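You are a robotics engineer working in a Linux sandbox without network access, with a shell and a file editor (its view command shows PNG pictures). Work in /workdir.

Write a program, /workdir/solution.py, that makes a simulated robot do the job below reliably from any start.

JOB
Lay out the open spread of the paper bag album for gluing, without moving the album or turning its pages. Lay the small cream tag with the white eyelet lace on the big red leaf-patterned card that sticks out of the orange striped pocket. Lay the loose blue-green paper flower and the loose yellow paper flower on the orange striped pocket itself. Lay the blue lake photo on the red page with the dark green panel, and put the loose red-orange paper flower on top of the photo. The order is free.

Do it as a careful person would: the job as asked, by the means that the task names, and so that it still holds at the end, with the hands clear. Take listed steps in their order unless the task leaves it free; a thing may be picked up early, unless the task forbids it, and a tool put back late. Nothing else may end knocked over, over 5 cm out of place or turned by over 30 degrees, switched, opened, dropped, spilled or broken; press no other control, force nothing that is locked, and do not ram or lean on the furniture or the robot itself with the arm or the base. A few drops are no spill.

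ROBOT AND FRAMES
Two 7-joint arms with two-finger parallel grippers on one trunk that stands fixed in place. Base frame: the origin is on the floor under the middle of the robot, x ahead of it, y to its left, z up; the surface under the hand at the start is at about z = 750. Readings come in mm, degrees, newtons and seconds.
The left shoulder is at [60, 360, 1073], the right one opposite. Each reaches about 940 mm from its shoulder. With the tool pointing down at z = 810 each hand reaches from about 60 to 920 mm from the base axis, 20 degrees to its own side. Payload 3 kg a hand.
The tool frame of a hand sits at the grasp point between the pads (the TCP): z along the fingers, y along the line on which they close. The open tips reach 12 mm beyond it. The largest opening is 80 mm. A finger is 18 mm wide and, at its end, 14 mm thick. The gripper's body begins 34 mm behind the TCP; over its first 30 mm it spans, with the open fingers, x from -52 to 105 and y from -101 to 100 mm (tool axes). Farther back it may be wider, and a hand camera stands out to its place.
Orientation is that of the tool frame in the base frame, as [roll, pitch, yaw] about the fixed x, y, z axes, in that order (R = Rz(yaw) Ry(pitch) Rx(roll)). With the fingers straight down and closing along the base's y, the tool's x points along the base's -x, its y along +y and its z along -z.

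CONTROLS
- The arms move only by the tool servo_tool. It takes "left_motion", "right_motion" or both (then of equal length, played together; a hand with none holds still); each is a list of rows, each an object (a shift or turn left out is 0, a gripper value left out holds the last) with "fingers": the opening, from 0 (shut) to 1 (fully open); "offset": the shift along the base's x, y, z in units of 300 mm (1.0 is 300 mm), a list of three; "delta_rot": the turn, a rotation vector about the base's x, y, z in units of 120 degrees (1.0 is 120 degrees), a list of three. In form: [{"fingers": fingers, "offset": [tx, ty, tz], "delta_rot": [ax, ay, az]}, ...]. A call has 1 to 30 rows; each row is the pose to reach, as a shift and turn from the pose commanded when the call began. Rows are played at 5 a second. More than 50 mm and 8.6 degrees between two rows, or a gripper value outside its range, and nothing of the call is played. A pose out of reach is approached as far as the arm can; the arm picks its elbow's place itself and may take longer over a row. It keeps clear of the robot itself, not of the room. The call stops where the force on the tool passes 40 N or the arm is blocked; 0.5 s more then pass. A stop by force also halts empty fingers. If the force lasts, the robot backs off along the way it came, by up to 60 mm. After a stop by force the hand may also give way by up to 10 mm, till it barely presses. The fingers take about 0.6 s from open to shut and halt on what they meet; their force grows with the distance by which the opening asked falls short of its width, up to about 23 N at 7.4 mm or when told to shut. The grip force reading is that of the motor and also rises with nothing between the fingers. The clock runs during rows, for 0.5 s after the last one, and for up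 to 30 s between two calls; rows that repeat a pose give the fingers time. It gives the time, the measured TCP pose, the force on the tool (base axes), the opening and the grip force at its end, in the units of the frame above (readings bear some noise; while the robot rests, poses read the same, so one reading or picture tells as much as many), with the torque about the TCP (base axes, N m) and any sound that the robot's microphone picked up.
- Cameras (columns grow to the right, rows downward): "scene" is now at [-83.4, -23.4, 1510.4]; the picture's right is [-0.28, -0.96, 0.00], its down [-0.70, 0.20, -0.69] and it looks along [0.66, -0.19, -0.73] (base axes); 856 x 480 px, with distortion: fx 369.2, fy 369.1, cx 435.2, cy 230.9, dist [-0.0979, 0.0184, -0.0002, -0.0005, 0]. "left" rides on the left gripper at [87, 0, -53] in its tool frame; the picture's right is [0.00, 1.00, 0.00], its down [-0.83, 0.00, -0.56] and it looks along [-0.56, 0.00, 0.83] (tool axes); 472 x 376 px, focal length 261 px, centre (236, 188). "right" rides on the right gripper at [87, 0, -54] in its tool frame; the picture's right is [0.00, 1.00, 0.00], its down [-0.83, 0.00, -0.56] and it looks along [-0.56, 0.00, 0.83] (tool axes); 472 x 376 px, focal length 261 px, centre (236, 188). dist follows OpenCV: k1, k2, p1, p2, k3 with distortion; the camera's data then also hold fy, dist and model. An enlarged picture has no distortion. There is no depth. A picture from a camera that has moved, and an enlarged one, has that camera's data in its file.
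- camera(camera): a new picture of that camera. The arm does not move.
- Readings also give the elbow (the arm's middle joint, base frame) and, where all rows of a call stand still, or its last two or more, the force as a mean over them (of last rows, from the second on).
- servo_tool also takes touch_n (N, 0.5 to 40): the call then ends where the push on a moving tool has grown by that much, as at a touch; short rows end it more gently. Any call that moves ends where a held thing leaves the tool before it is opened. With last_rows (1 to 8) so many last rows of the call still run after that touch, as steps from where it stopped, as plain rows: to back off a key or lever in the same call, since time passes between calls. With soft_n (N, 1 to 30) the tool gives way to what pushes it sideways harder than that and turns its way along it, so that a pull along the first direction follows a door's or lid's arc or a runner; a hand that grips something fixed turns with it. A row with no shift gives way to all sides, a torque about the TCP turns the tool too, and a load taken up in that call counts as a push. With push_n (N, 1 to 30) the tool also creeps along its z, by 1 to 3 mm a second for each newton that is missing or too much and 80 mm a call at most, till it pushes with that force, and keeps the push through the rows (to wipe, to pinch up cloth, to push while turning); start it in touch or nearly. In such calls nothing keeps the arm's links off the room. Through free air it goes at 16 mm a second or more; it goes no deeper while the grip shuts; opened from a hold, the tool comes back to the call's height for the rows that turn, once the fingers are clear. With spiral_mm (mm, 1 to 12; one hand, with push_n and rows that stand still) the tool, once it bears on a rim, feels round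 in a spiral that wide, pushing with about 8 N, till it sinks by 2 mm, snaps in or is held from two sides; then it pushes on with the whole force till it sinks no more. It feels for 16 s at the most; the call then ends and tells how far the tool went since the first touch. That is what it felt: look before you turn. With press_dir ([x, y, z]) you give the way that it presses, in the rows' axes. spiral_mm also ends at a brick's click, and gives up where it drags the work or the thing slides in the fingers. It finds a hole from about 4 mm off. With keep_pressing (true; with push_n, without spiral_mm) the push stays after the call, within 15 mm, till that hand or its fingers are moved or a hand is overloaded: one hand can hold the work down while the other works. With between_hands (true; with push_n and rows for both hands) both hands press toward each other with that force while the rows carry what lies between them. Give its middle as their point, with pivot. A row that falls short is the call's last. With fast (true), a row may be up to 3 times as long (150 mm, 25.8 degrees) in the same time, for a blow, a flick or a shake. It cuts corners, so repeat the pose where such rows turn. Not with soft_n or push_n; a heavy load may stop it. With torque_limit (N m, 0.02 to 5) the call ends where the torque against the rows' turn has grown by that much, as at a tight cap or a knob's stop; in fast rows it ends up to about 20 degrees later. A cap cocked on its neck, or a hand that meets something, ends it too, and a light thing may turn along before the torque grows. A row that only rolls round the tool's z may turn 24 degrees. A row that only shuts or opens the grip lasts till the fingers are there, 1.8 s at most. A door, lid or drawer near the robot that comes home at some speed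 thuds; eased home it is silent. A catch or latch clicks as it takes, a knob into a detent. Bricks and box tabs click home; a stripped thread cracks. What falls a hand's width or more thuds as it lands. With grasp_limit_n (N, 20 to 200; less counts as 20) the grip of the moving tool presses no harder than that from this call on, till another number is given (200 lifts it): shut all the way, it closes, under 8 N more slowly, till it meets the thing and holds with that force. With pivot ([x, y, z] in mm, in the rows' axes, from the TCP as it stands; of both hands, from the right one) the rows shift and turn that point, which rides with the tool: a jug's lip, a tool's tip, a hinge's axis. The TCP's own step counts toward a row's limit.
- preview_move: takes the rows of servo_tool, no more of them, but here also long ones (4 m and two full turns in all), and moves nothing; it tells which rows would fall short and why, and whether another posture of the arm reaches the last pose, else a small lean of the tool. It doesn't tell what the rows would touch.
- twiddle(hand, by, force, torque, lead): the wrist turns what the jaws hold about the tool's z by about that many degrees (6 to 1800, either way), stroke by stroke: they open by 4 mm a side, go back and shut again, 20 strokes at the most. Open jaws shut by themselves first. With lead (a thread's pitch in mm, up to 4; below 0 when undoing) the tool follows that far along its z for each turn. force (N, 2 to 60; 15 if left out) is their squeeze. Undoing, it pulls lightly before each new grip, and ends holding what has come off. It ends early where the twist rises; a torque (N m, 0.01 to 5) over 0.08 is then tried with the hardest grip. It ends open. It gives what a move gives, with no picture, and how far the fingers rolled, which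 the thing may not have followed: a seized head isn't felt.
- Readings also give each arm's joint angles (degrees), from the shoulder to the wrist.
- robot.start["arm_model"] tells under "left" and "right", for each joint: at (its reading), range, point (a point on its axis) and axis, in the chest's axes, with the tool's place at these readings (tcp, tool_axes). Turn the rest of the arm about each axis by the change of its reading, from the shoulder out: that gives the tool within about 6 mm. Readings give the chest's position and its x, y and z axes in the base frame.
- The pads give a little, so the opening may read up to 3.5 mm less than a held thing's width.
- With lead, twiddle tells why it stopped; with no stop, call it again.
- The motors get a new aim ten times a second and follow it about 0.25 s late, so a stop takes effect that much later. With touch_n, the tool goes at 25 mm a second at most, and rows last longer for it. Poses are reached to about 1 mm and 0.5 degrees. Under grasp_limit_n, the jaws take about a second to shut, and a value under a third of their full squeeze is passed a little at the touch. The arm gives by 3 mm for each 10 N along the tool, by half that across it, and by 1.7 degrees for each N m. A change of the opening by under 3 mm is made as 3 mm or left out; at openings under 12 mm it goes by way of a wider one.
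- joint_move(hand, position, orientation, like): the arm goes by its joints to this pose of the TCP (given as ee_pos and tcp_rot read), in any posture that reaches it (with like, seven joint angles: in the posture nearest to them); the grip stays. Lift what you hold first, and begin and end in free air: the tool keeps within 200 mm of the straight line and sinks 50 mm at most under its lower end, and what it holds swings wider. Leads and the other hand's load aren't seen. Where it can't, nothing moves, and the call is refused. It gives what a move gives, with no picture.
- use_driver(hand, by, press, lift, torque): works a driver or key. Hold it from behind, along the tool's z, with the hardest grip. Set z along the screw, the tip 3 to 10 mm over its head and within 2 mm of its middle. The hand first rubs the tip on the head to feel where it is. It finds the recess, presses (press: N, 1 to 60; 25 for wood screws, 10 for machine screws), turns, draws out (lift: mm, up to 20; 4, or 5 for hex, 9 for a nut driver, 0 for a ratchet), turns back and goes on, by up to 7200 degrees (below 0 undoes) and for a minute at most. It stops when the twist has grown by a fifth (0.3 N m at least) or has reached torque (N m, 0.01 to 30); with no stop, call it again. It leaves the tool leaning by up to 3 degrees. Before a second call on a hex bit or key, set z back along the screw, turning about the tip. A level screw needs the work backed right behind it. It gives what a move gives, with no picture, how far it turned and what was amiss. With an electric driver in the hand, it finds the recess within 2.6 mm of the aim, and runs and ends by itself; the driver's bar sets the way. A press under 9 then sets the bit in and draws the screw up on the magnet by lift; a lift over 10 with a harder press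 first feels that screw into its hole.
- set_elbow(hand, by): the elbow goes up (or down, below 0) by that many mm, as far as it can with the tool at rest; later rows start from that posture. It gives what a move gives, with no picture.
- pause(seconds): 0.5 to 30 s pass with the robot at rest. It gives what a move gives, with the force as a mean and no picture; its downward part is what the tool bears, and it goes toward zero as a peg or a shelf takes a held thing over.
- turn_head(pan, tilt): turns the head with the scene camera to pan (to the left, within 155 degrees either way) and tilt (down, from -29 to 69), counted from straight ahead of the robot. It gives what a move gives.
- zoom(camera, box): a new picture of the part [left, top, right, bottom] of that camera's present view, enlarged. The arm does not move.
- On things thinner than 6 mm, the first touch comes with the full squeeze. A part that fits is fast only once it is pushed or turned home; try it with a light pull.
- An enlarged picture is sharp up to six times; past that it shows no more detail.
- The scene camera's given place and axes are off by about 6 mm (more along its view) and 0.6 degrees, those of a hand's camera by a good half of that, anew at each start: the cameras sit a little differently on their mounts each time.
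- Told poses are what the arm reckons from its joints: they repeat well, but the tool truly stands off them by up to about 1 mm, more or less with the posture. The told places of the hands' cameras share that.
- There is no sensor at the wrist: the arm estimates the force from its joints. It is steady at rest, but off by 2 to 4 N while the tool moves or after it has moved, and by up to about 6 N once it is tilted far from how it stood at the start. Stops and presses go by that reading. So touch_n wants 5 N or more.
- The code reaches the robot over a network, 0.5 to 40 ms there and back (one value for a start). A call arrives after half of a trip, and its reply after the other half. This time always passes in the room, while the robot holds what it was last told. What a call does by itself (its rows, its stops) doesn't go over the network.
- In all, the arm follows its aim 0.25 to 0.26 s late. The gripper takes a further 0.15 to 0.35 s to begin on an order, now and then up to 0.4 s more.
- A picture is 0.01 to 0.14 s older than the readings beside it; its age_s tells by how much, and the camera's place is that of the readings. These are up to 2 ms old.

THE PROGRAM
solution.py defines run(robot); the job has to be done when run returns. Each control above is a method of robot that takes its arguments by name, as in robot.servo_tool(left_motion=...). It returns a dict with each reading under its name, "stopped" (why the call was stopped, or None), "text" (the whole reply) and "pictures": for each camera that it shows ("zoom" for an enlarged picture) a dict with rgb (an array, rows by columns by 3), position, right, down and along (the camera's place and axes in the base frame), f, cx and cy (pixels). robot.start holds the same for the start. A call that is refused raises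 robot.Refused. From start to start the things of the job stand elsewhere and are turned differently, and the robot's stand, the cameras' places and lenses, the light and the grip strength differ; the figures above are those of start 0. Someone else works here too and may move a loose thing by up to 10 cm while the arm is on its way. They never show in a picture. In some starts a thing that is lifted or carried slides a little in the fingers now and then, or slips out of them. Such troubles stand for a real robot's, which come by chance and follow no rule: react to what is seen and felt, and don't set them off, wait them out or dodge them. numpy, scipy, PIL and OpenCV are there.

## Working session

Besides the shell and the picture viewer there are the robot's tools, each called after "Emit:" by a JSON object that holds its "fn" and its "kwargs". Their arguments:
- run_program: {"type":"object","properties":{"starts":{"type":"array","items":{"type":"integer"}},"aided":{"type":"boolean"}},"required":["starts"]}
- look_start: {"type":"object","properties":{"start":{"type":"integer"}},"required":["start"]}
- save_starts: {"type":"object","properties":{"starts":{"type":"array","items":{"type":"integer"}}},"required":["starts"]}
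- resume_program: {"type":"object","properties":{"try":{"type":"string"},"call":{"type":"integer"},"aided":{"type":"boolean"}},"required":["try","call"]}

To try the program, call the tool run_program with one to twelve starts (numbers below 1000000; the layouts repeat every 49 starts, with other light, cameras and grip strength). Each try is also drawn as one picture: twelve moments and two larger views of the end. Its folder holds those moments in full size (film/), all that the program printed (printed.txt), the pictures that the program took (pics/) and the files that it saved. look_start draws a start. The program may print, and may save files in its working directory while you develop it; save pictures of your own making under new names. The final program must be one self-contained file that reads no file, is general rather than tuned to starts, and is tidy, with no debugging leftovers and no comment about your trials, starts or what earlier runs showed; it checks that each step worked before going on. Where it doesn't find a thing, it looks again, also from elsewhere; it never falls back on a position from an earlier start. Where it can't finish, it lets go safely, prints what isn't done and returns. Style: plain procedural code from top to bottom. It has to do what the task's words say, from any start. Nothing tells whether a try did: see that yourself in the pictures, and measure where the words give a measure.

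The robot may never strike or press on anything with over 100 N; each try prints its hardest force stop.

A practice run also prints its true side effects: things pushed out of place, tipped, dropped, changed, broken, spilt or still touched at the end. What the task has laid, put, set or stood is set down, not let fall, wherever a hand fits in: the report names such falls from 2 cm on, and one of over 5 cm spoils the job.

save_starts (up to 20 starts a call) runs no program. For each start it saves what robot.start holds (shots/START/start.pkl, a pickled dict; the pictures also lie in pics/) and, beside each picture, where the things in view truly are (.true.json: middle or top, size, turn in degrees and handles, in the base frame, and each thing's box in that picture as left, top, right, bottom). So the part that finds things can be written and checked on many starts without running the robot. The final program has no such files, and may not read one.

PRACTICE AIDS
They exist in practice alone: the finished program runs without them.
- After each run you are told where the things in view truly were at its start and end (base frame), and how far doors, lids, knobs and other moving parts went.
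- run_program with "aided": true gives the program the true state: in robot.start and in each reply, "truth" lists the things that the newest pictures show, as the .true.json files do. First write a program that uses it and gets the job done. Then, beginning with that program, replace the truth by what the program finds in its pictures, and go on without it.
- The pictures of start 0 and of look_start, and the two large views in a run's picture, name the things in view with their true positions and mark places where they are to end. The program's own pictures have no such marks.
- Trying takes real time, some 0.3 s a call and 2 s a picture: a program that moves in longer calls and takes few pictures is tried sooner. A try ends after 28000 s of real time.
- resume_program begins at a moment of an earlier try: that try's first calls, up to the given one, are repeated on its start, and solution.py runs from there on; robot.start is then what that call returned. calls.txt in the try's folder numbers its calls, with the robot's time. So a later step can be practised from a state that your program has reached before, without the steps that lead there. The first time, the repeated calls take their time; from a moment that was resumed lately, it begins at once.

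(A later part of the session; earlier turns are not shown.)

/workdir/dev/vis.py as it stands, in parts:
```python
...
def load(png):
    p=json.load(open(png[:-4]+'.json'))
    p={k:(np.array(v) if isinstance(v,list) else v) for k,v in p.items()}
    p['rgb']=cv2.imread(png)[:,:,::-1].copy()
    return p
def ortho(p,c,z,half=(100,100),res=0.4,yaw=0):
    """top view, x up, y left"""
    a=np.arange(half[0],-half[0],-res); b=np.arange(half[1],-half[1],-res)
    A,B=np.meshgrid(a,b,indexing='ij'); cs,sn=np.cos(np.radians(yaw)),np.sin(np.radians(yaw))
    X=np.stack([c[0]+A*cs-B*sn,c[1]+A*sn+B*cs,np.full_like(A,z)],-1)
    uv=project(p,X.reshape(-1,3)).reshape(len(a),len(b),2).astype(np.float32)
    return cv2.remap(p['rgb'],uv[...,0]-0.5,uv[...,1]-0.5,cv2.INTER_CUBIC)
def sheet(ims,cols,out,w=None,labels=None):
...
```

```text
truly, parts that move: striped album page turns from 0 (shut) to 180 (open) degrees: -0 at the start, -0 to -0 on the way, -0 at the end; red album page turns from 0 (shut) to 180 (open) degrees: 180.5 at the start, 180.5 to 180.5 on the way, 180.5 at the end; album cover turns from 0 (shut) to 180 (open) degrees: 180.5 at the start, 180.5 to 180.5 on the way, 180.5 at the end; olive album page turns from 0 (shut) to 180 (open) degrees: -0 at the start, -0 to -0 on the way, -0 at the end; brown album page turns from 0 (shut) to 180 (open) degrees: -0 at the start, -0 to -0 on the way, -0 at the end; embosser crank turns from 0 (shut) to 1800 (open) degrees: 0 at the start, 0 to 0 on the way, 0 at the end

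start 13: the program ran to its end; ended at 31 s after 34 calls; force stops 0; side effects: none; picture: runs/011_start13/film.png
truly, at the start (base frame, mm): paper flower middle [617.0, 158.0, 752.0], turned -132.0 degrees; striped album page middle [810.0, -33.0, 782.0], turned to -0.0 degrees (shut 0.0, open 180.0); lace tag middle [434.0, -259.0, 751.0], turned 159.0 degrees; floral pull-out card middle [854.0, -112.0, 784.0], turned -66.0 degrees; old lake photo middle [538.0, 134.0, 750.0], turned -94.0 degrees; red album page middle [744.0, 113.0, 766.0], turned to 180.5 degrees (shut 0.0, open 180.0); paper flower middle [518.0, -245.0, 752.0], turned -36.0 degrees; paper flower middle [482.0, -156.0, 752.0], turned 20.0 degrees; journal card middle [735.0, 129.0, 766.0], turned 114.0 degrees; album tie middle [743.0, 231.0, 752.0]; album cover middle [742.0, 113.0, 756.0], turned to 180.5 degrees (shut 0.0, open 180.0); album tie middle [762.0, 223.0, 752.0]; eyelet lace middle [383.0, -241.0, 754.0], its own corners [[413.0, -238.0, 759.0], [367.0, -217.0, 754.0], [352.0, -243.0, 754.0], [403.0, -266.0, 757.0]], 72% lying open; chipboard card middle [695.0, 345.0, 750.0], turned -87.0 degrees; chipboard card middle [790.0, 350.0, 750.0], turned -94.0 degrees; olive album page middle [807.0, -33.0, 773.0], turned to -0.0 degrees (shut 0.0, open 180.0)
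truly, at the end (base frame, mm): paper flower middle [617.0, 158.0, 752.0], turned -132.0 degrees; striped album page middle [810.0, -33.0, 782.0], turned to -0.0 degrees (shut 0.0, open 180.0); lace tag middle [434.0, -259.0, 751.0], turned 159.0 degrees; floral pull-out card middle [854.0, -112.0, 784.0], turned -66.0 degrees; old lake photo middle [538.0, 134.0, 750.0], turned -94.0 degrees; red album page middle [744.0, 113.0, 766.0], turned to 180.5 degrees (shut 0.0, open 180.0); paper flower middle [518.0, -245.0, 752.0], turned -36.0 degrees; paper flower middle [482.0, -156.0, 752.0], turned 20.0 degrees; eyelet lace middle [383.0, -241.0, 754.0], its own corners [[413.0, -238.0, 759.0], [367.0, -217.0, 754.0], [352.0, -243.0, 754.0], [403.0, -266.0, 757.0]], 72% lying open; journal card middle [735.0, 129.0, 766.0], turned 114.0 degrees; album cover middle [742.0, 113.0, 756.0], turned to 180.5 degrees (shut 0.0, open 180.0); rubber stamp middle [675.0, -475.0, 764.0], turned -84.0 degrees; embosser crank middle [697.0, -740.0, 867.0], turned to 0.0 degrees (shut 0.0, open 1800.0); album tie middle [759.0, -157.0, 753.0]; album tie middle [743.0, 231.0, 752.0]; chipboard offcut middle [492.0, -848.0, 752.0], turned -42.0 degrees
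truly, parts that move: striped album page turns from 0 (shut) to 180 (open) degrees: -0 at the start, -0 to -0 on the way, -0 at the end; red album page turns from 0 (shut) to 180 (open) degrees: 180.5 at the start, 180.5 to 180.5 on the way, 180.5 at the end; album cover turns from 0 (shut) to 180 (open) degrees: 180.5 at the start, 180.5 to 180.5 on the way, 180.5 at the end; olive album page turns from 0 (shut) to 180 (open) degrees: -0 at the start, -0 to -0 on the way, -0 at the end; embosser crank turns from 0 (shut) to 1800 (open) degrees: 0 at the start, 0 to 0 on the way, 0 at the end; brown album page turns from 0 (shut) to 180 (open) degrees: -0 at the start, -0 to -0 on the way, -0 at the end

start 14: the program ran to its end; ended at 35 s after 34 calls; force stops 0; side effects: none; picture: runs/011_start14/film.png
truly, at the start (base frame, mm): paper flower middle [657.0, 326.0, 752.0], turned 165.0 degrees; striped album page middle [860.0, 17.0, 782.0], turned to -0.0 degrees (shut 0.0, open 180.0); lace tag middle [572.0, -279.0, 751.0], turned -1.0 degrees; floral pull-out card middle [904.0, -62.0, 784.0], turned -66.0 degrees; old lake photo middle [461.0, 289.0, 750.0], turned -71.0 degrees; red album page middle [794.0, 163.0, 766.0], turned to 180.5 degrees (shut 0.0, open 180.0); paper flower middle [571.0, -78.0, 752.0], turned 100.0 degrees; paper flower middle [664.0, -9.0, 752.0], turned -78.0 degrees; eyelet lace middle [626.0, -277.0, 754.0], its own corners [[599.0, -291.0, 759.0], [650.0, -295.0, 754.0], [654.0, -265.0, 755.0], [598.0, -261.0, 757.0]], 72% lying open; journal card middle [785.0, 179.0, 766.0], turned 114.0 degrees; album tie middle [793.0, 281.0, 752.0]; chipboard card middle [745.0, 395.0, 750.0], turned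 -87.0 degrees; album cover middle [792.0, 163.0, 756.0], turned to 180.5 degrees (shut 0.0, open 180.0); album tie middle [812.0, 273.0, 752.0]; rubber stamp middle [725.0, -425.0, 764.0], turned -84.0 degrees; rubber stamp middle [785.0, -422.0, 764.0], turned -95.0 degrees
truly, at the end (base frame, mm): paper flower middle [657.0, 326.0, 752.0], turned 165.0 degrees; striped album page middle [860.0, 17.0, 782.0], turned to -0.0 degrees (shut 0.0, open 180.0); lace tag middle [572.0, -279.0, 751.0], turned -1.0 degrees; floral pull-out card middle [904.0, -62.0, 784.0], turned -66.0 degrees; old lake photo middle [461.0, 289.0, 750.0], turned -71.0 degrees; red album page middle [794.0, 163.0, 766.0], turned to 180.5 degrees (shut 0.0, open 180.0); paper flower middle [571.0, -78.0, 752.0], turned 100.0 degrees; paper flower middle [664.0, -9.0, 752.0], turned -78.0 degrees; eyelet lace middle [626.0, -277.0, 754.0], its own corners [[599.0, -291.0, 759.0], [650.0, -295.0, 754.0], [654.0, -265.0, 755.0], [598.0, -261.0, 757.0]], 72% lying open; album cover middle [792.0, 163.0, 756.0], turned to 180.5 degrees (shut 0.0, open 180.0); album tie middle [809.0, -107.0, 753.0]; chipboard offcut middle [542.0, -798.0, 752.0], turned -42.0 degrees; chipboard offcut middle [540.0, -800.0, 750.0], turned -78.0 degrees; embosser crank middle [747.0, -690.0, 867.0], turned to 0.0 degrees (shut 0.0, open 1800.0); chipboard offcut middle [552.0, -808.0, 751.0], turned -112.0 degrees; olive album page middle [857.0, 17.0, 773.0], turned to -0.0 degrees (shut 0.0, open 180.0)
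truly, parts that move: striped album page turns from 0 (shut) to 180 (open) degrees: -0 at the start, -0 to -0 on the way, -0 at the end; red album page turns from 0 (shut) to 180 (open) degrees: 180.5 at the start, 180.5 to 180.5 on the way, 180.5 at the end; album cover turns from 0 (shut) to 180 (open) degrees: 180.5 at the start, 180.5 to 180.5 on the way, 180.5 at the end; embosser crank turns from 0 (shut) to 1800 (open) degrees: 0 at the start, 0 to 0 on the way, 0 at the end; olive album page turns from 0 (shut) to 180 (open) degrees: -0 at the start, -0 to -0 on the way, -0 at the end; brown album page turns from 0 (shut) to 180 (open) degrees: -0 at the start, -0 to -0 on the way, -0 at the end

start 18: the program ran to its end; ended at 39 s after 34 calls; force stops 0; side effects: none; picture: runs/011_start18/film.png
truly, at the start (base frame, mm): paper flower middle [428.0, -17.0, 752.0], turned -28.0 degrees; striped album page middle [810.0, -33.0, 782.0], turned to -0.0 degrees (shut 0.0, open 180.0); lace tag middle [498.0, -485.0, 751.0], turned 139.0 degrees; floral pull-out card middle [854.0, -111.0, 784.0], turned -66.0 degrees; old lake photo middle [414.0, 279.0, 750.0], turned -156.0 degrees; red album page middle [744.0, 113.0, 766.0], turned to 180.5 degrees (shut 0.0, open 180.0); paper flower middle [557.0, -219.0, 752.0], turned 107.0 degrees; paper flower middle [624.0, 162.0, 752.0], turned 23.0 degrees; journal card middle [735.0, 130.0, 766.0], turned 114.0 degrees; album tie middle [743.0, 231.0, 752.0]; album cover middle [742.0, 113.0, 756.0], turned to 180.5 degrees (shut 0.0, open 180.0); album tie middle [762.0, 224.0, 752.0]; chipboard card middle [695.0, 345.0, 750.0], turned -87.0 degrees; chipboard card middle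 [790.0, 350.0, 750.0], turned -94.0 degrees; album tie middle [759.0, -157.0, 753.0]; olive album page middle [807.0, -33.0, 773.0], turned to -0.0 degrees (shut 0.0, open 180.0)
truly, at the end (base frame, mm): paper flower middle [428.0, -17.0, 752.0], turned -28.0 degrees; striped album page middle [810.0, -33.0, 782.0], turned to -0.0 degrees (shut 0.0, open 180.0); lace tag middle [498.0, -485.0, 751.0], turned 139.0 degrees; floral pull-out card middle [854.0, -111.0, 784.0], turned -66.0 degrees; old lake photo middle [414.0, 279.0, 750.0], turned -156.0 degrees; red album page middle [744.0, 113.0, 766.0], turned to 180.5 degrees (shut 0.0, open 180.0); paper flower middle [557.0, -219.0, 752.0], turned 107.0 degrees; paper flower middle [624.0, 162.0, 752.0], turned 23.0 degrees; eyelet lace middle [456.0, -451.0, 754.0], its own corners [[485.0, -458.0, 759.0], [449.0, -422.0, 754.0], [426.0, -442.0, 755.0], [466.0, -481.0, 757.0]], 72% lying open; journal card middle [735.0, 130.0, 766.0], turned 114.0 degrees; album cover middle [742.0, 113.0, 756.0], turned to 180.5 degrees (shut 0.0, open 180.0); rubber stamp middle [675.0, -475.0, 764.0], turned -84.0 degrees; embosser crank middle [698.0, -740.0, 867.0], turned to 0.0 degrees (shut 0.0, open 1800.0); album tie middle [759.0, -157.0, 753.0]; chipboard offcut middle [492.0, -848.0, 752.0], turned -42.0 degrees; album tie middle [743.0, 231.0, 752.0]
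truly, parts that move: striped album page turns from 0 (shut) to 180 (open) degrees: -0 at the start, -0 to -0 on the way, -0 at the end; red album page turns from 0 (shut) to 180 (open) degrees: 180.5 at the start, 180.5 to 180.5 on the way, 180.5 at the end; album cover turns from 0 (shut) to 180 (open) degrees: 180.5 at the start, 180.5 to 180.5 on the way, 180.5 at the end; olive album page turns from 0 (shut) to 180 (open) degrees: -0 at the start, -0 to -0 on the way, -0 at the end; embosser crank turns from 0 (shut) to 1800 (open) degrees: 0 at the start, 0 to 0 on the way, 0 at the end; brown album page turns from 0 (shut) to 180 (open) degrees: -0 at the start, -0 to -0 on the way, -0 at the end; embosser pressure plate turns from 0 (shut) to 105 (open) degrees: -0 at the start, -0 to -0 on the way, -0 at the end; embosser bed slides from 0 (shut) to 188 (open) mm: 0 at the start, 0 to 0 on the way, 0 at the end

start 20: the program ran to its end; ended at 37 s after 34 calls; force stops 0; side effects: none; picture: runs/011_start20/film.png
truly, at the start (base frame, mm): paper flower middle [437.0, 57.0, 752.0], turned -6.0 degrees; striped album page middle [860.0, -33.0, 782.0], turned to -0.0 degrees (shut 0.0, open 180.0); lace tag middle [534.0, -92.0, 751.0], turned 55.0 degrees; floral pull-out card middle [904.0, -112.0, 784.0], turned -66.0 degrees; old lake photo middle [461.0, 359.0, 750.0], turned -1.0 degrees; red album page middle [794.0, 113.0, 766.0], turned to 180.5 degrees (shut 0.0, open 180.0); paper flower middle [509.0, -333.0, 752.0], turned 2.0 degrees; paper flower middle [678.0, 97.0, 752.0], turned 62.0 degrees; eyelet lace middle [563.0, -46.0, 754.0], its own corners [[559.0, -76.0, 759.0], [590.0, -36.0, 754.0], [568.0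, -16.0, 755.0], [534.0, -60.0, 757.0]], 72% lying open; journal card middle [785.0, 129.0, 766.0], turned 114.0 degrees; album tie middle [793.0, 231.0, 752.0]; album cover middle [792.0, 113.0, 756.0], turned to 180.5 degrees (shut 0.0, open 180.0); chipboard card middle [745.0, 345.0, 750.0], turned -87.0 degrees; album tie middle [812.0, 223.0, 752.0]; album tie middle [809.0, -157.0, 753.0]; album tie middle [828.0, -180.0, 753.0]
truly, at the end (base frame, mm): paper flower middle [437.0, 57.0, 752.0], turned -6.0 degrees; striped album page middle [860.0, -33.0, 782.0], turned to -0.0 degrees (shut 0.0, open 180.0); lace tag middle [534.0, -92.0, 751.0], turned 55.0 degrees; floral pull-out card middle [904.0, -112.0, 784.0], turned -66.0 degrees; old lake photo middle [461.0, 359.0, 750.0], turned -1.0 degrees; red album page middle [794.0, 113.0, 766.0], turned to 180.5 degrees (shut 0.0, open 180.0); paper flower middle [509.0, -333.0, 752.0], turned 2.0 degrees; paper flower middle [678.0, 97.0, 752.0], turned 62.0 degrees; eyelet lace middle [563.0, -46.0, 754.0], its own corners [[559.0, -76.0, 759.0], [590.0, -36.0, 754.0], [568.0, -16.0, 755.0], [534.0, -60.0, 757.0]], 72% lying open; journal card middle [785.0, 129.0, 766.0], turned 114.0 degrees; album cover middle [792.0, 113.0, 756.0], turned to 180.5 degrees (shut 0.0, open 180.0); album tie middle [809.0, -157.0, 753.0]; rubber stamp middle [725.0, -475.0, 764.0], turned -84.0 degrees; album tie middle [793.0, 231.0, 752.0]; olive album page middle [857.0, -33.0, 773.0], turned to -0.0 degrees (shut 0.0, open 180.0); paper bag album middle [856.0, -30.0, 767.0], turned -66.0 degrees
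truly, parts that move: striped album page turns from 0 (shut) to 180 (open) degrees: -0 at the start, -0 to -0 on the way, -0 at the end; red album page turns from 0 (shut) to 180 (open) degrees: 180.5 at the start, 180.5 to 180.5 on the way, 180.5 at the end; album cover turns from 0 (shut) to 180 (open) degrees: 180.5 at the start, 180.5 to 180.5 on the way, 180.5 at the end; embosser crank turns from 0 (shut) to 1800 (open) degrees: 0 at the start, 0 to 0 on the way, 0 at the end; olive album page turns from 0 (shut) to 180 (open) degrees: -0 at the start, -0 to -0 on the way, -0 at the end; brown album page turns from 0 (shut) to 180 (open) degrees: -0 at the start, -0 to -0 on the way, -0 at the end

start 24: the program crashed; ended at 6 s after 6 calls; force stops 0; side effects: none; picture: runs/011_start24/film.png
truly, at the start (base frame, mm): paper flower middle [596.0, 145.0, 752.0], turned -94.0 degrees; striped album page middle [810.0, -83.0, 782.0], turned to -0.0 degrees (shut 0.0, open 180.0); lace tag middle [392.0, -371.0, 751.0], turned -87.0 degrees; floral pull-out card middle [854.0, -162.0, 784.0], turned -66.0 degrees; old lake photo middle [455.0, 222.0, 750.0], turned 25.0 degrees; red album page middle [744.0, 63.0, 766.0], turned to 180.5 degrees (shut 0.0, open 180.0); paper flower middle [479.0, 9.0, 752.0], turned -61.0 degrees; paper flower middle [420.0, 15.0, 752.0], turned 116.0 degrees; chipboard card middle [695.0, 295.0, 750.0], turned -87.0 degrees; album tie middle [743.0, 181.0, 752.0]; album tie middle [759.0, -207.0, 753.0]; album tie middle [762.0, 173.0, 752.0]; journal card middle [735.0, 79.0, 766.0], turned 114.0 degrees; album tie middle [778.0, -230.0, 753.0]; album cover middle [742.0, 63.0, 756.0], turned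 to 180.5 degrees (shut 0.0, open 180.0); eyelet lace middle [397.0, -425.0, 754.0], its own corners [[382.0, -399.0, 759.0], [382.0, -450.0, 754.0], [411.0, -452.0, 755.0], [412.0, -396.0, 757.0]], 72% lying open
truly, at the end (base frame, mm): paper flower middle [596.0, 145.0, 752.0], turned -94.0 degrees; striped album page middle [810.0, -83.0, 782.0], turned to -0.0 degrees (shut 0.0, open 180.0); lace tag middle [392.0, -371.0, 751.0], turned -87.0 degrees; floral pull-out card middle [854.0, -162.0, 784.0], turned -66.0 degrees; old lake photo middle [455.0, 222.0, 750.0], turned 25.0 degrees; red album page middle [744.0, 63.0, 766.0], turned to 180.5 degrees (shut 0.0, open 180.0); paper flower middle [479.0, 9.0, 752.0], turned -61.0 degrees; paper flower middle [420.0, 15.0, 752.0], turned 116.0 degrees; eyelet lace middle [397.0, -425.0, 754.0], its own corners [[382.0, -399.0, 759.0], [382.0, -450.0, 754.0], [411.0, -452.0, 755.0], [412.0, -396.0, 757.0]], 72% lying open; colored pencil middle [485.0, 684.0, 753.0], turned -117.0 degrees; colored pencil middle [498.0, 751.0, 753.0], turned -103.0 degrees; rubber stamp middle [675.0, -525.0, 764.0], turned -84.0 degrees; colored pencil middle [506.0, 794.0, 753.0], turned -97.0 degrees; torn blotted tag middle [678.0, 565.0, 750.0], turned -76.0 degrees; chipboard tag middle [685.0, 430.0, 750.0], turned -2.0 degrees; embosser crank middle [697.0, -790.0, 867.0], turned to 0.0 degrees (shut 0.0, open 1800.0)
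truly, parts that move: striped album page turns from 0 (shut) to 180 (open) degrees: -0 at the start, -0 to -0 on the way, -0 at the end; red album page turns from 0 (shut) to 180 (open) degrees: 180.5 at the start, 180.5 to 180.5 on the way, 180.5 at the end; album cover turns from 0 (shut) to 180 (open) degrees: 180.5 at the start, 180.5 to 180.5 on the way, 180.5 at the end; olive album page turns from 0 (shut) to 180 (open) degrees: -0 at the start, -0 to -0 on the way, -0 at the end; brown album page turns from 0 (shut) to 180 (open) degrees: -0 at the start, -0 to -0 on the way, -0 at the end; embosser crank turns from 0 (shut) to 1800 (open) degrees: 0 at the start, 0 to 0 on the way, 0 at the end
Traceback (most recent call last):
  File "solution.py", line 222, in run
    fly(hand,at(c[:2]-5*heading(yaw),880),tool(yaw)); snap(hand,n)
    ~~~^^^^^^^^^^^^^^^^^^^^^^^^^^^^^^^^^^^^^^^^^^^^^
  File "solution.py", line 172, in fly
    raise Trouble("the %s hand cannot reach %s" % (hand, np.round(position)))
<run_path>.Trouble: the right hand cannot reach [ 389. -389.  880.]
```

```bash
cd /workdir; cat > tmp/o.py <<'E'
import sys; sys.path.insert(0,'dev')
from vis import *
D={int(f.split('start')[1].split('/')[0]):pickle.load(open(f,'rb')) for f in glob.glob('runs/011_*/data.pkl')}
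ims=[]
for k in (1,2,5,12,13,18):
    d,T=D[k]
    a=ortho(d[1][2],[650,0],750,(380,640),1.7); b=ortho(d[2][2],[650,0],750,(380,640),1.7)
    a[:,a.shape[1]//2:]=b[:,a.shape[1]//2:]; ims.append(a)
sheet(ims,2,'tmp/s.png')
E
python3 tmp/o.py
```

```text
(no output)
```

View /workdir/tmp/s.png

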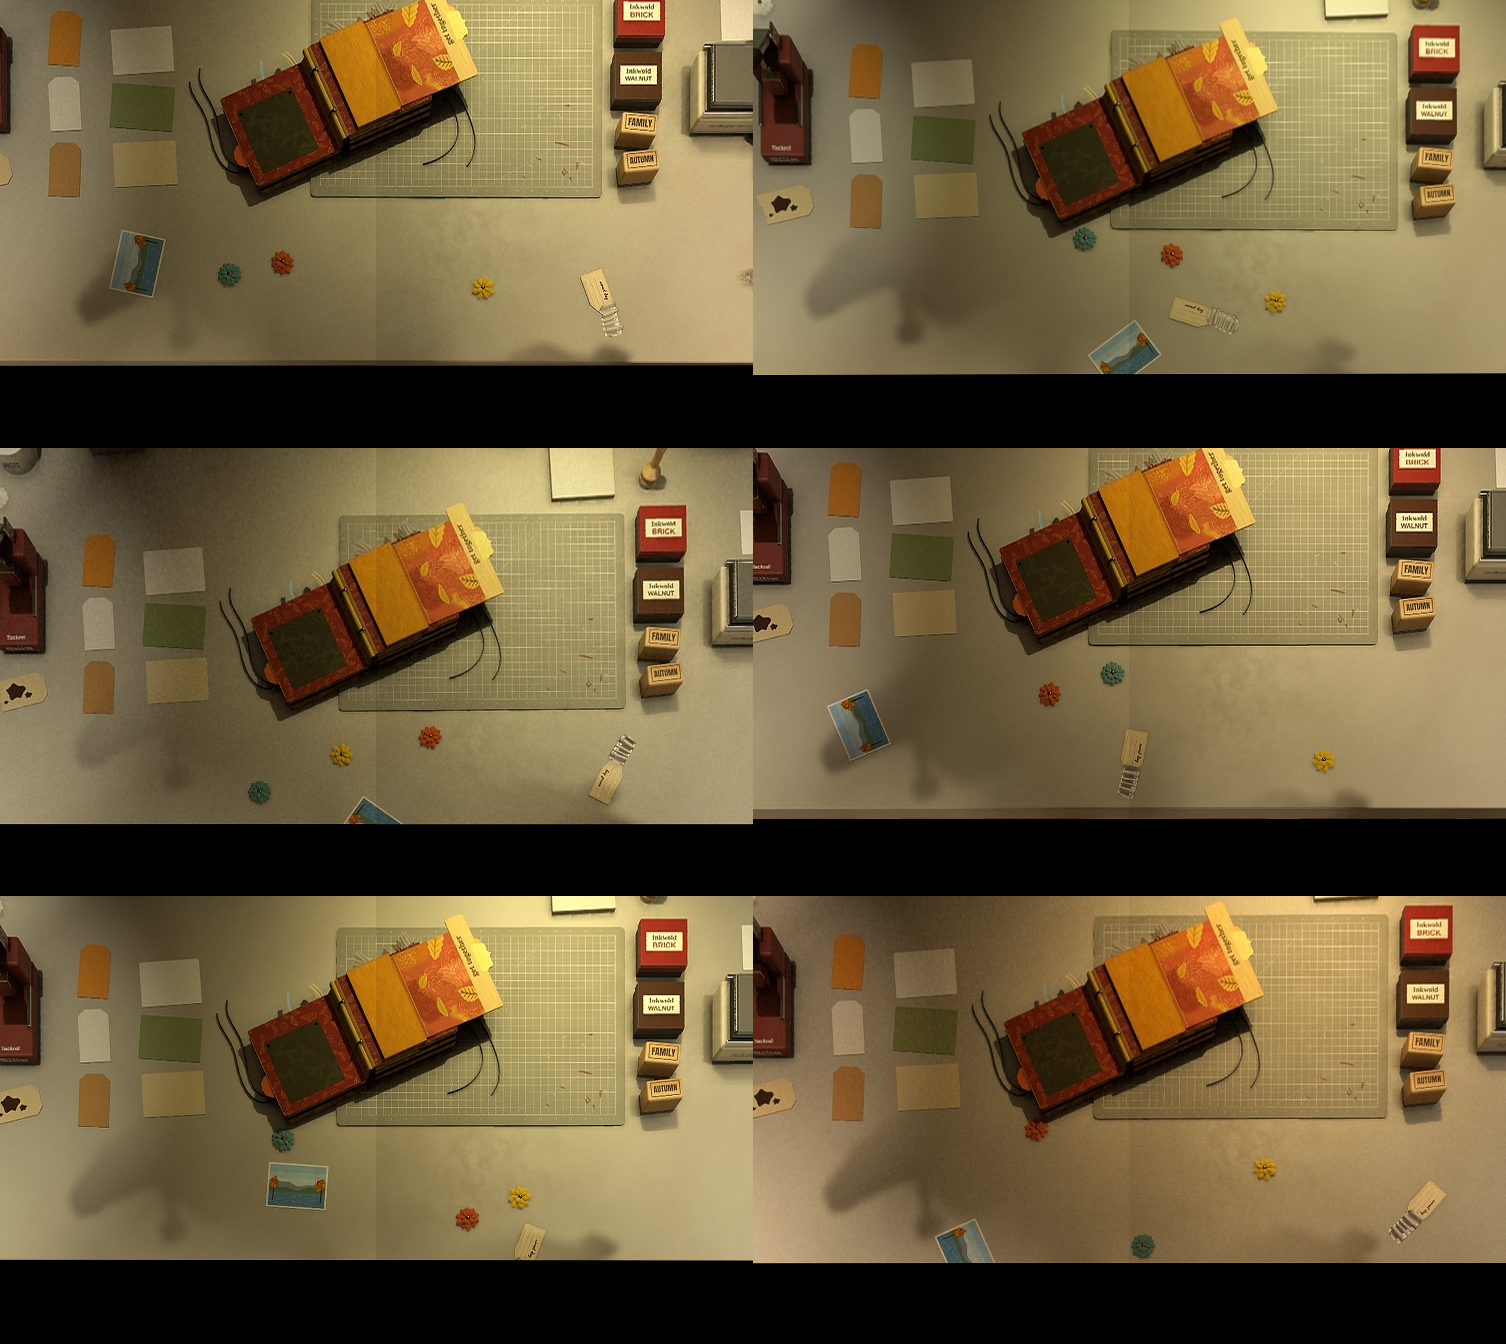

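```bash
cd /workdir && ls -la . dev runs | head -100 && cat dev/p1_motion.py dev/dbg.py dev/c1.py
```

```text
.:
total 44
drwxr-xr-x  8 agent agent 4096 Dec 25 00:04 .
drwxr-xr-x 22 root  root  4096 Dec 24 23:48 ..
drwxr-xr-x  2 agent agent 4096 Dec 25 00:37 dev
drwxr-xr-x  2 agent agent 4096 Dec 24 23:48 pics
drwxr-xr-x 22 agent agent 4096 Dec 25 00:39 runs
drwxr-xr-x 32 agent agent 4096 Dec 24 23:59 shots
-rw-r--r--  1 agent agent 9779 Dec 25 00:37 solution.py
drwxr-xr-x  3 agent agent 4096 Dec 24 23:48 start0
drwxr-xr-x  2 agent agent 4096 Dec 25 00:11 tmp

dev:
total 56
drwxr-xr-x 2 agent agent 4096 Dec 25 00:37 .
drwxr-xr-x 8 agent agent 4096 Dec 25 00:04 ..
-rw-r--r-- 1 agent agent 1283 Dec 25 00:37 c1.py
-rw-r--r-- 1 agent agent  656 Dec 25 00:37 dbg.py
-rw-r--r-- 1 agent agent  962 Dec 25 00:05 e1.py
-rw-r--r-- 1 agent agent 1095 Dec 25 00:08 e2.py
-rw-r--r-- 1 agent agent 1191 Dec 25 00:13 e3.py
-rw-r--r-- 1 agent agent 2690 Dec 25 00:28 e4.py
-rw-r--r-- 1 agent agent 1207 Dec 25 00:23 e5.py
-rw-r--r-- 1 agent agent 1398 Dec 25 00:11 kin.py
-rw-r--r-- 1 agent agent 3568 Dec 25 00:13 lib0.py
-rw-r--r-- 1 agent agent 7840 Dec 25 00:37 p1_motion.py
-rw-r--r-- 1 agent agent 1651 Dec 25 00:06 vis.py

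runs:
total 88
drwxr-xr-x 22 agent agent 4096 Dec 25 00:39 .
drwxr-xr-x  8 agent agent 4096 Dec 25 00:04 ..
drwxr-xr-x  4 agent agent 4096 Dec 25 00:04 003_start0
drwxr-xr-x  4 agent agent 4096 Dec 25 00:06 004_start0
drwxr-xr-x  4 agent agent 4096 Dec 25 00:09 005_start0
drwxr-xr-x  4 agent agent 4096 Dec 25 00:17 006_start0
drwxr-xr-x  4 agent agent 4096 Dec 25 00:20 007_start0
drwxr-xr-x  4 agent agent 4096 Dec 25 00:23 008_start0
drwxr-xr-x  4 agent agent 4096 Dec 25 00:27 009_start0
drwxr-xr-x  4 agent agent 4096 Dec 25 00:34 010_start0
drwxr-xr-x  4 agent agent 4096 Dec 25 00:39 011_start1
drwxr-xr-x  4 agent agent 4096 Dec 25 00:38 011_start11
drwxr-xr-x  4 agent agent 4096 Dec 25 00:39 011_start12
drwxr-xr-x  4 agent agent 4096 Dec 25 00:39 011_start13
drwxr-xr-x  4 agent agent 4096 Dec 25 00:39 011_start14
drwxr-xr-x  4 agent agent 4096 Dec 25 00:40 011_start18
drwxr-xr-x  4 agent agent 4096 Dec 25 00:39 011_start2
drwxr-xr-x  4 agent agent 4096 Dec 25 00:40 011_start20
drwxr-xr-x  4 agent agent 4096 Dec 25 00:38 011_start24
drwxr-xr-x  4 agent agent 4096 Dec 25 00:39 011_start3
drwxr-xr-x  4 agent agent 4096 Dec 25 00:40 011_start5
drwxr-xr-x  4 agent agent 4096 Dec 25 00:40 011_start8
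"""Lay out the paper bag album: two flowers on the pocket, the tag on the card, the photo and a flower on the red page."""
import cv2
import numpy as np
from scipy.spatial.transform import Rotation

TABLE = 750.0
TIP = 12.0
UP = np.array([0.0, 0.0, 1.0])
SIDE = {"left": 1, "right": -1}

state = {}


class Trouble(Exception):
    """A step did not work; the caller looks again and decides how to go on."""


# ---------------------------------------------------------------- geometry

def heading(degrees):
    return np.array([np.cos(np.radians(degrees)), np.sin(np.radians(degrees))])


def bearing(vector):
    return float(np.degrees(np.arctan2(vector[1], vector[0])))


def wrap(angle, middle=0.0, period=360.0):
    return (angle - middle + period / 2) % period - period / 2 + middle


def at(xy, z):
    return np.array([xy[0], xy[1], z], float)


def turn(axis, degrees):
    x, y, z = axis
    cross = np.array([[0, -z, y], [z, 0, -x], [-y, x, 0]])
    angle = np.radians(degrees)
    return np.eye(3) + np.sin(angle) * cross + (1 - np.cos(angle)) * cross @ cross


def tool(yaw, lean=0.0, toward=None):
    """Fingers down with the camera facing along yaw, then tipped by lean so that they point along toward."""
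    toward = yaw if toward is None else toward
    return turn(at(heading(toward - 90), 0), lean) @ turn(UP, yaw) @ np.diag([-1.0, 1.0, -1.0])


def flat_tool(toward, pitch):
    """Fingers one above the other, pointing along toward and down by pitch."""
    return tool(toward - 90, 90 - pitch, toward)


# ---------------------------------------------------------------- the arms

def shoulder(hand):
    return np.array(state["robot"].start["arm_model"][hand]["point"][0]) + state["chest"]


def forward(hand, joints):
    """Tool position and axes, and each joint's point and axis, at these joint readings."""
    model = state["robot"].start["arm_model"][hand]
    rotation, shift, points, axes = np.eye(3), state["chest"], [], []
    for angle, zero, point, axis in zip(joints, model["at"], model["point"], model["axis"]):
        points.append(rotation @ point + shift)
        axes.append(rotation @ axis / np.linalg.norm(axis))
        step = turn(axes[-1], angle - zero)
        rotation, shift = step @ rotation, step @ (shift - points[-1]) + points[-1]
    return rotation @ model["tcp"] + shift, rotation @ np.transpose(model["tool_axes"]), np.array(points), np.array(axes)


def posture(hand, position, rotation, seed=None):
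    """Joint angles for a tool pose with the elbow up and well inside the joints' ranges, or None."""
    low, high = np.transpose(state["robot"].start["arm_model"][hand]["range"])
    low, high = low + 6, high - 6
    low[3] = 40
    if seed is None:
        azimuth = bearing(position - shoulder(hand))
        roll = SIDE[hand] * (bearing(rotation[:, 1]) - 90 - azimuth)
        seed = [-SIDE[hand] * azimuth, 30, 0, 110, 0, 40, wrap(roll, -45)]
    joints = np.clip(np.array(seed, float), low, high)
    for _ in range(50):
        tip, axes_now, points, axes = forward(hand, joints)
        error = np.r_[position - tip, 200 * Rotation.from_matrix(rotation @ axes_now.T).as_rotvec()]
        if np.linalg.norm(error) < 1.0:
            return joints
        jacobian = np.vstack([np.cross(axes, tip - points).T, 200 * axes.T])
        weighted = jacobian * [1, 1, 0.1, 1, 1, 1, 1]
        step = np.degrees(weighted.T @ np.linalg.solve(jacobian @ weighted.T + 100 * np.eye(6), error))
        joints = np.clip(joints + step * min(1.0, 15 / np.abs(step).max()), low, high)
    return None


def hand_pose(hand):
    now = state["now"]
    return np.array(now[hand + "_ee_pos"]), Rotation.from_euler("xyz", now[hand + "_tcp_rot"], degrees=True).as_matrix()


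def opening(hand):
    return state["now"][hand + "_gripper_width"]


def servo(hand, poses, settle=0, **options):
    """Play (position, rotation, opening or None) poses as rows; gives the reason for a stop, or None."""
    while poses:
        origin, axes = hand_pose(hand)
        rows = [{"offset": [0.0, 0.0, 0.0]}] * settle
        for position, rotation, width in poses[:30 - settle]:
            spin = Rotation.from_matrix(rotation @ axes.T).as_rotvec(degrees=True)
            rows.append({"offset": ((position - origin) / 300).tolist(), "delta_rot": (spin / 120).tolist()})
            if width is not None:
                rows[-1]["fingers"] = float(np.clip(width / 80, 0, 1))
        poses = poses[30 - settle:]
        state["now"] = state["robot"].servo_tool(**{hand + "_motion": rows}, **options)
        trace(hand)
        if state["now"]["stopped"]:
            return state["now"]["stopped"]
    return None


def track(hand, way, step, swing, width=None):
    """Evenly spaced poses from where the hand is through the (position, rotation) pairs of way."""
    poses = []
    origin, axes = hand_pose(hand)
    for position, rotation in way:
        spin = Rotation.from_matrix(rotation @ axes.T).as_rotvec()
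        count = int(np.ceil(max(np.linalg.norm(position - origin) / step, np.degrees(np.linalg.norm(spin)) / swing, 1)))
        for share in np.arange(1, count + 1) / count:
            poses.append((origin + share * (position - origin), Rotation.from_rotvec(share * spin).as_matrix() @ axes, width))
        origin, axes = position, rotation
    return poses


def move(hand, way, step=30.0, swing=7.0, width=None, **options):
    """Move through way and make sure that the hand got there."""
    stopped = servo(hand, track(hand, way, step, swing, width), **options)
    if stopped:
        raise Trouble(stopped)
    if np.linalg.norm(hand_pose(hand)[0] - way[-1][0]) > 8:
        raise Trouble("the %s hand fell short of its aim" % hand)


def shift(hand, by, step=20.0, **options):
    position, rotation = hand_pose(hand)
    move(hand, [(position + by, rotation)], step, **options)


def set_fingers(hand, width, **options):
    state["now"] = state["robot"].servo_tool(**{hand + "_motion": [{"fingers": width / 80}]}, **options)
    trace(hand)


def feel_down(hand, position, rotation):
    """Sink slowly toward a pose; tells whether something was touched on the way."""
    return bool(servo(hand, track(hand, [(position, rotation)], 2.5, 2.0), touch_n=5))


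def rise(hand, height):
    """Lift the hand straight up, drawing a stretched arm in as it goes."""
    position, rotation = hand_pose(hand)
    if position[2] < height - 5:
        out = position[:2] - shoulder(hand)[:2]
        inward = out / np.linalg.norm(out) * np.clip(np.linalg.norm(out) - 780, 0, 40)
        first = at(position, min(position[2] + 25, height))
        servo(hand, track(hand, [(first, rotation), (at(position[:2] - inward, height), rotation)], 25.0, 7.0))


def fly(hand, position, rotation, seed=None):
    """Take the empty hand through free air to a pose, in a known posture of the arm."""
    joints = posture(hand, position, rotation, seed)
    if joints is None:
        raise Trouble("the %s hand cannot reach %s" % (hand, np.round(position)))
    rise(hand, 900)
    above = at(position, max(position[2], 900))
    try:
        state["now"] = state["robot"].joint_move(
            hand=hand, position=above.tolist(), like=joints.tolist(),
            orientation=Rotation.from_matrix(rotation).as_euler("xyz", degrees=True).tolist())
        trace(hand)
    except state["robot"].Refused:
        move(hand, [(above, rotation)])
    if np.linalg.norm(hand_pose(hand)[0] - position) > 3:
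        move(hand, [(position, rotation)])


def park(hand):
    """Hold the hand high at its own side, out of the cameras' and the other hand's way."""
    position = np.array([400.0, SIDE[hand] * 540.0, 1020.0])
    if np.linalg.norm(hand_pose(hand)[0] - position) > 10:
        fly(hand, position, tool(SIDE[hand] * 25))


def use(hand):
    park("left" if hand == "right" else "right")


import pickle
def trace(h):
    r=state['now']
    with open('trace.txt','a') as f:
        print(h[0],'t',r['clock'],r[h+'_ee_pos'],r[h+'_tcp_rot'],'F',r[h+'_ft_force'],'w',r[h+'_gripper_width'],r[h+'_gripper_force'],'J',[int(j) for j in r[h+'_joint angles']],(r['stopped'] or '')[:150],[ (k,v) for k,v in r.items() if 'sound' in k or 'hear' in k or 'short' in k] or '',file=f)
        if 'truth' in r:
            print('      ',[(x['name'][-6:],[int(c) for c in x['centre']],x.get('yaw'),x.get('tilt')) for x in r['truth'] if x['name'] in('paper flower','lace tag','old lake photo') and np.linalg.norm(np.array(x['centre'])-r[h+'_ee_pos'])<130],file=f)
def run(robot):
    state.update(robot=robot,now=robot.start,chest=np.array(robot.start['chest position']))
    data=[]
    park('left'); park('right')
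    state['now']=robot.turn_head(pan=0,tilt=48)
    def snap(cam,what):
        r=robot.camera(camera=cam); data.append((what,cam,dict(r['pictures'][cam]))); return r
    r=snap('scene','full'); T=r['truth']; sc=r['pictures']['scene']
    for box in([180,105,460,290],[410,105,690,290]):
        z=robot.zoom(camera='scene',box=box); data.append(('zoom','scene',dict(z['pictures']['zoom'])))
    get=lambda n:[np.array(x['centre']) for x in T if x['name']==n]
    page=get('striped album page')[0]
    for hand in('right','left'):
        use(hand)
        things=[('flower',f) for f in get('paper flower') if (f[1]>0)==(hand=='left')]
        things+=[('tag',(get('lace tag')[0]*2+(get('eyelet lace')+get('lace tag'))[0])/3)] if hand=='right' else [('photo',get('old lake photo')[0])]
        for n,c in things:
            yaw=bearing(c-shoulder(hand))
            fly(hand,at(c[:2]-5*heading(yaw),880),tool(yaw)); snap(hand,n)
        fly(hand,at(page[:2]+[-190,45],1020),tool(0)); snap(hand,'album')
    fly('left',np.array([page[0]-445+40,20,880]),tool(0)); snap('left','edge')
    pickle.dump((data,T),open('data.pkl','wb'))
```

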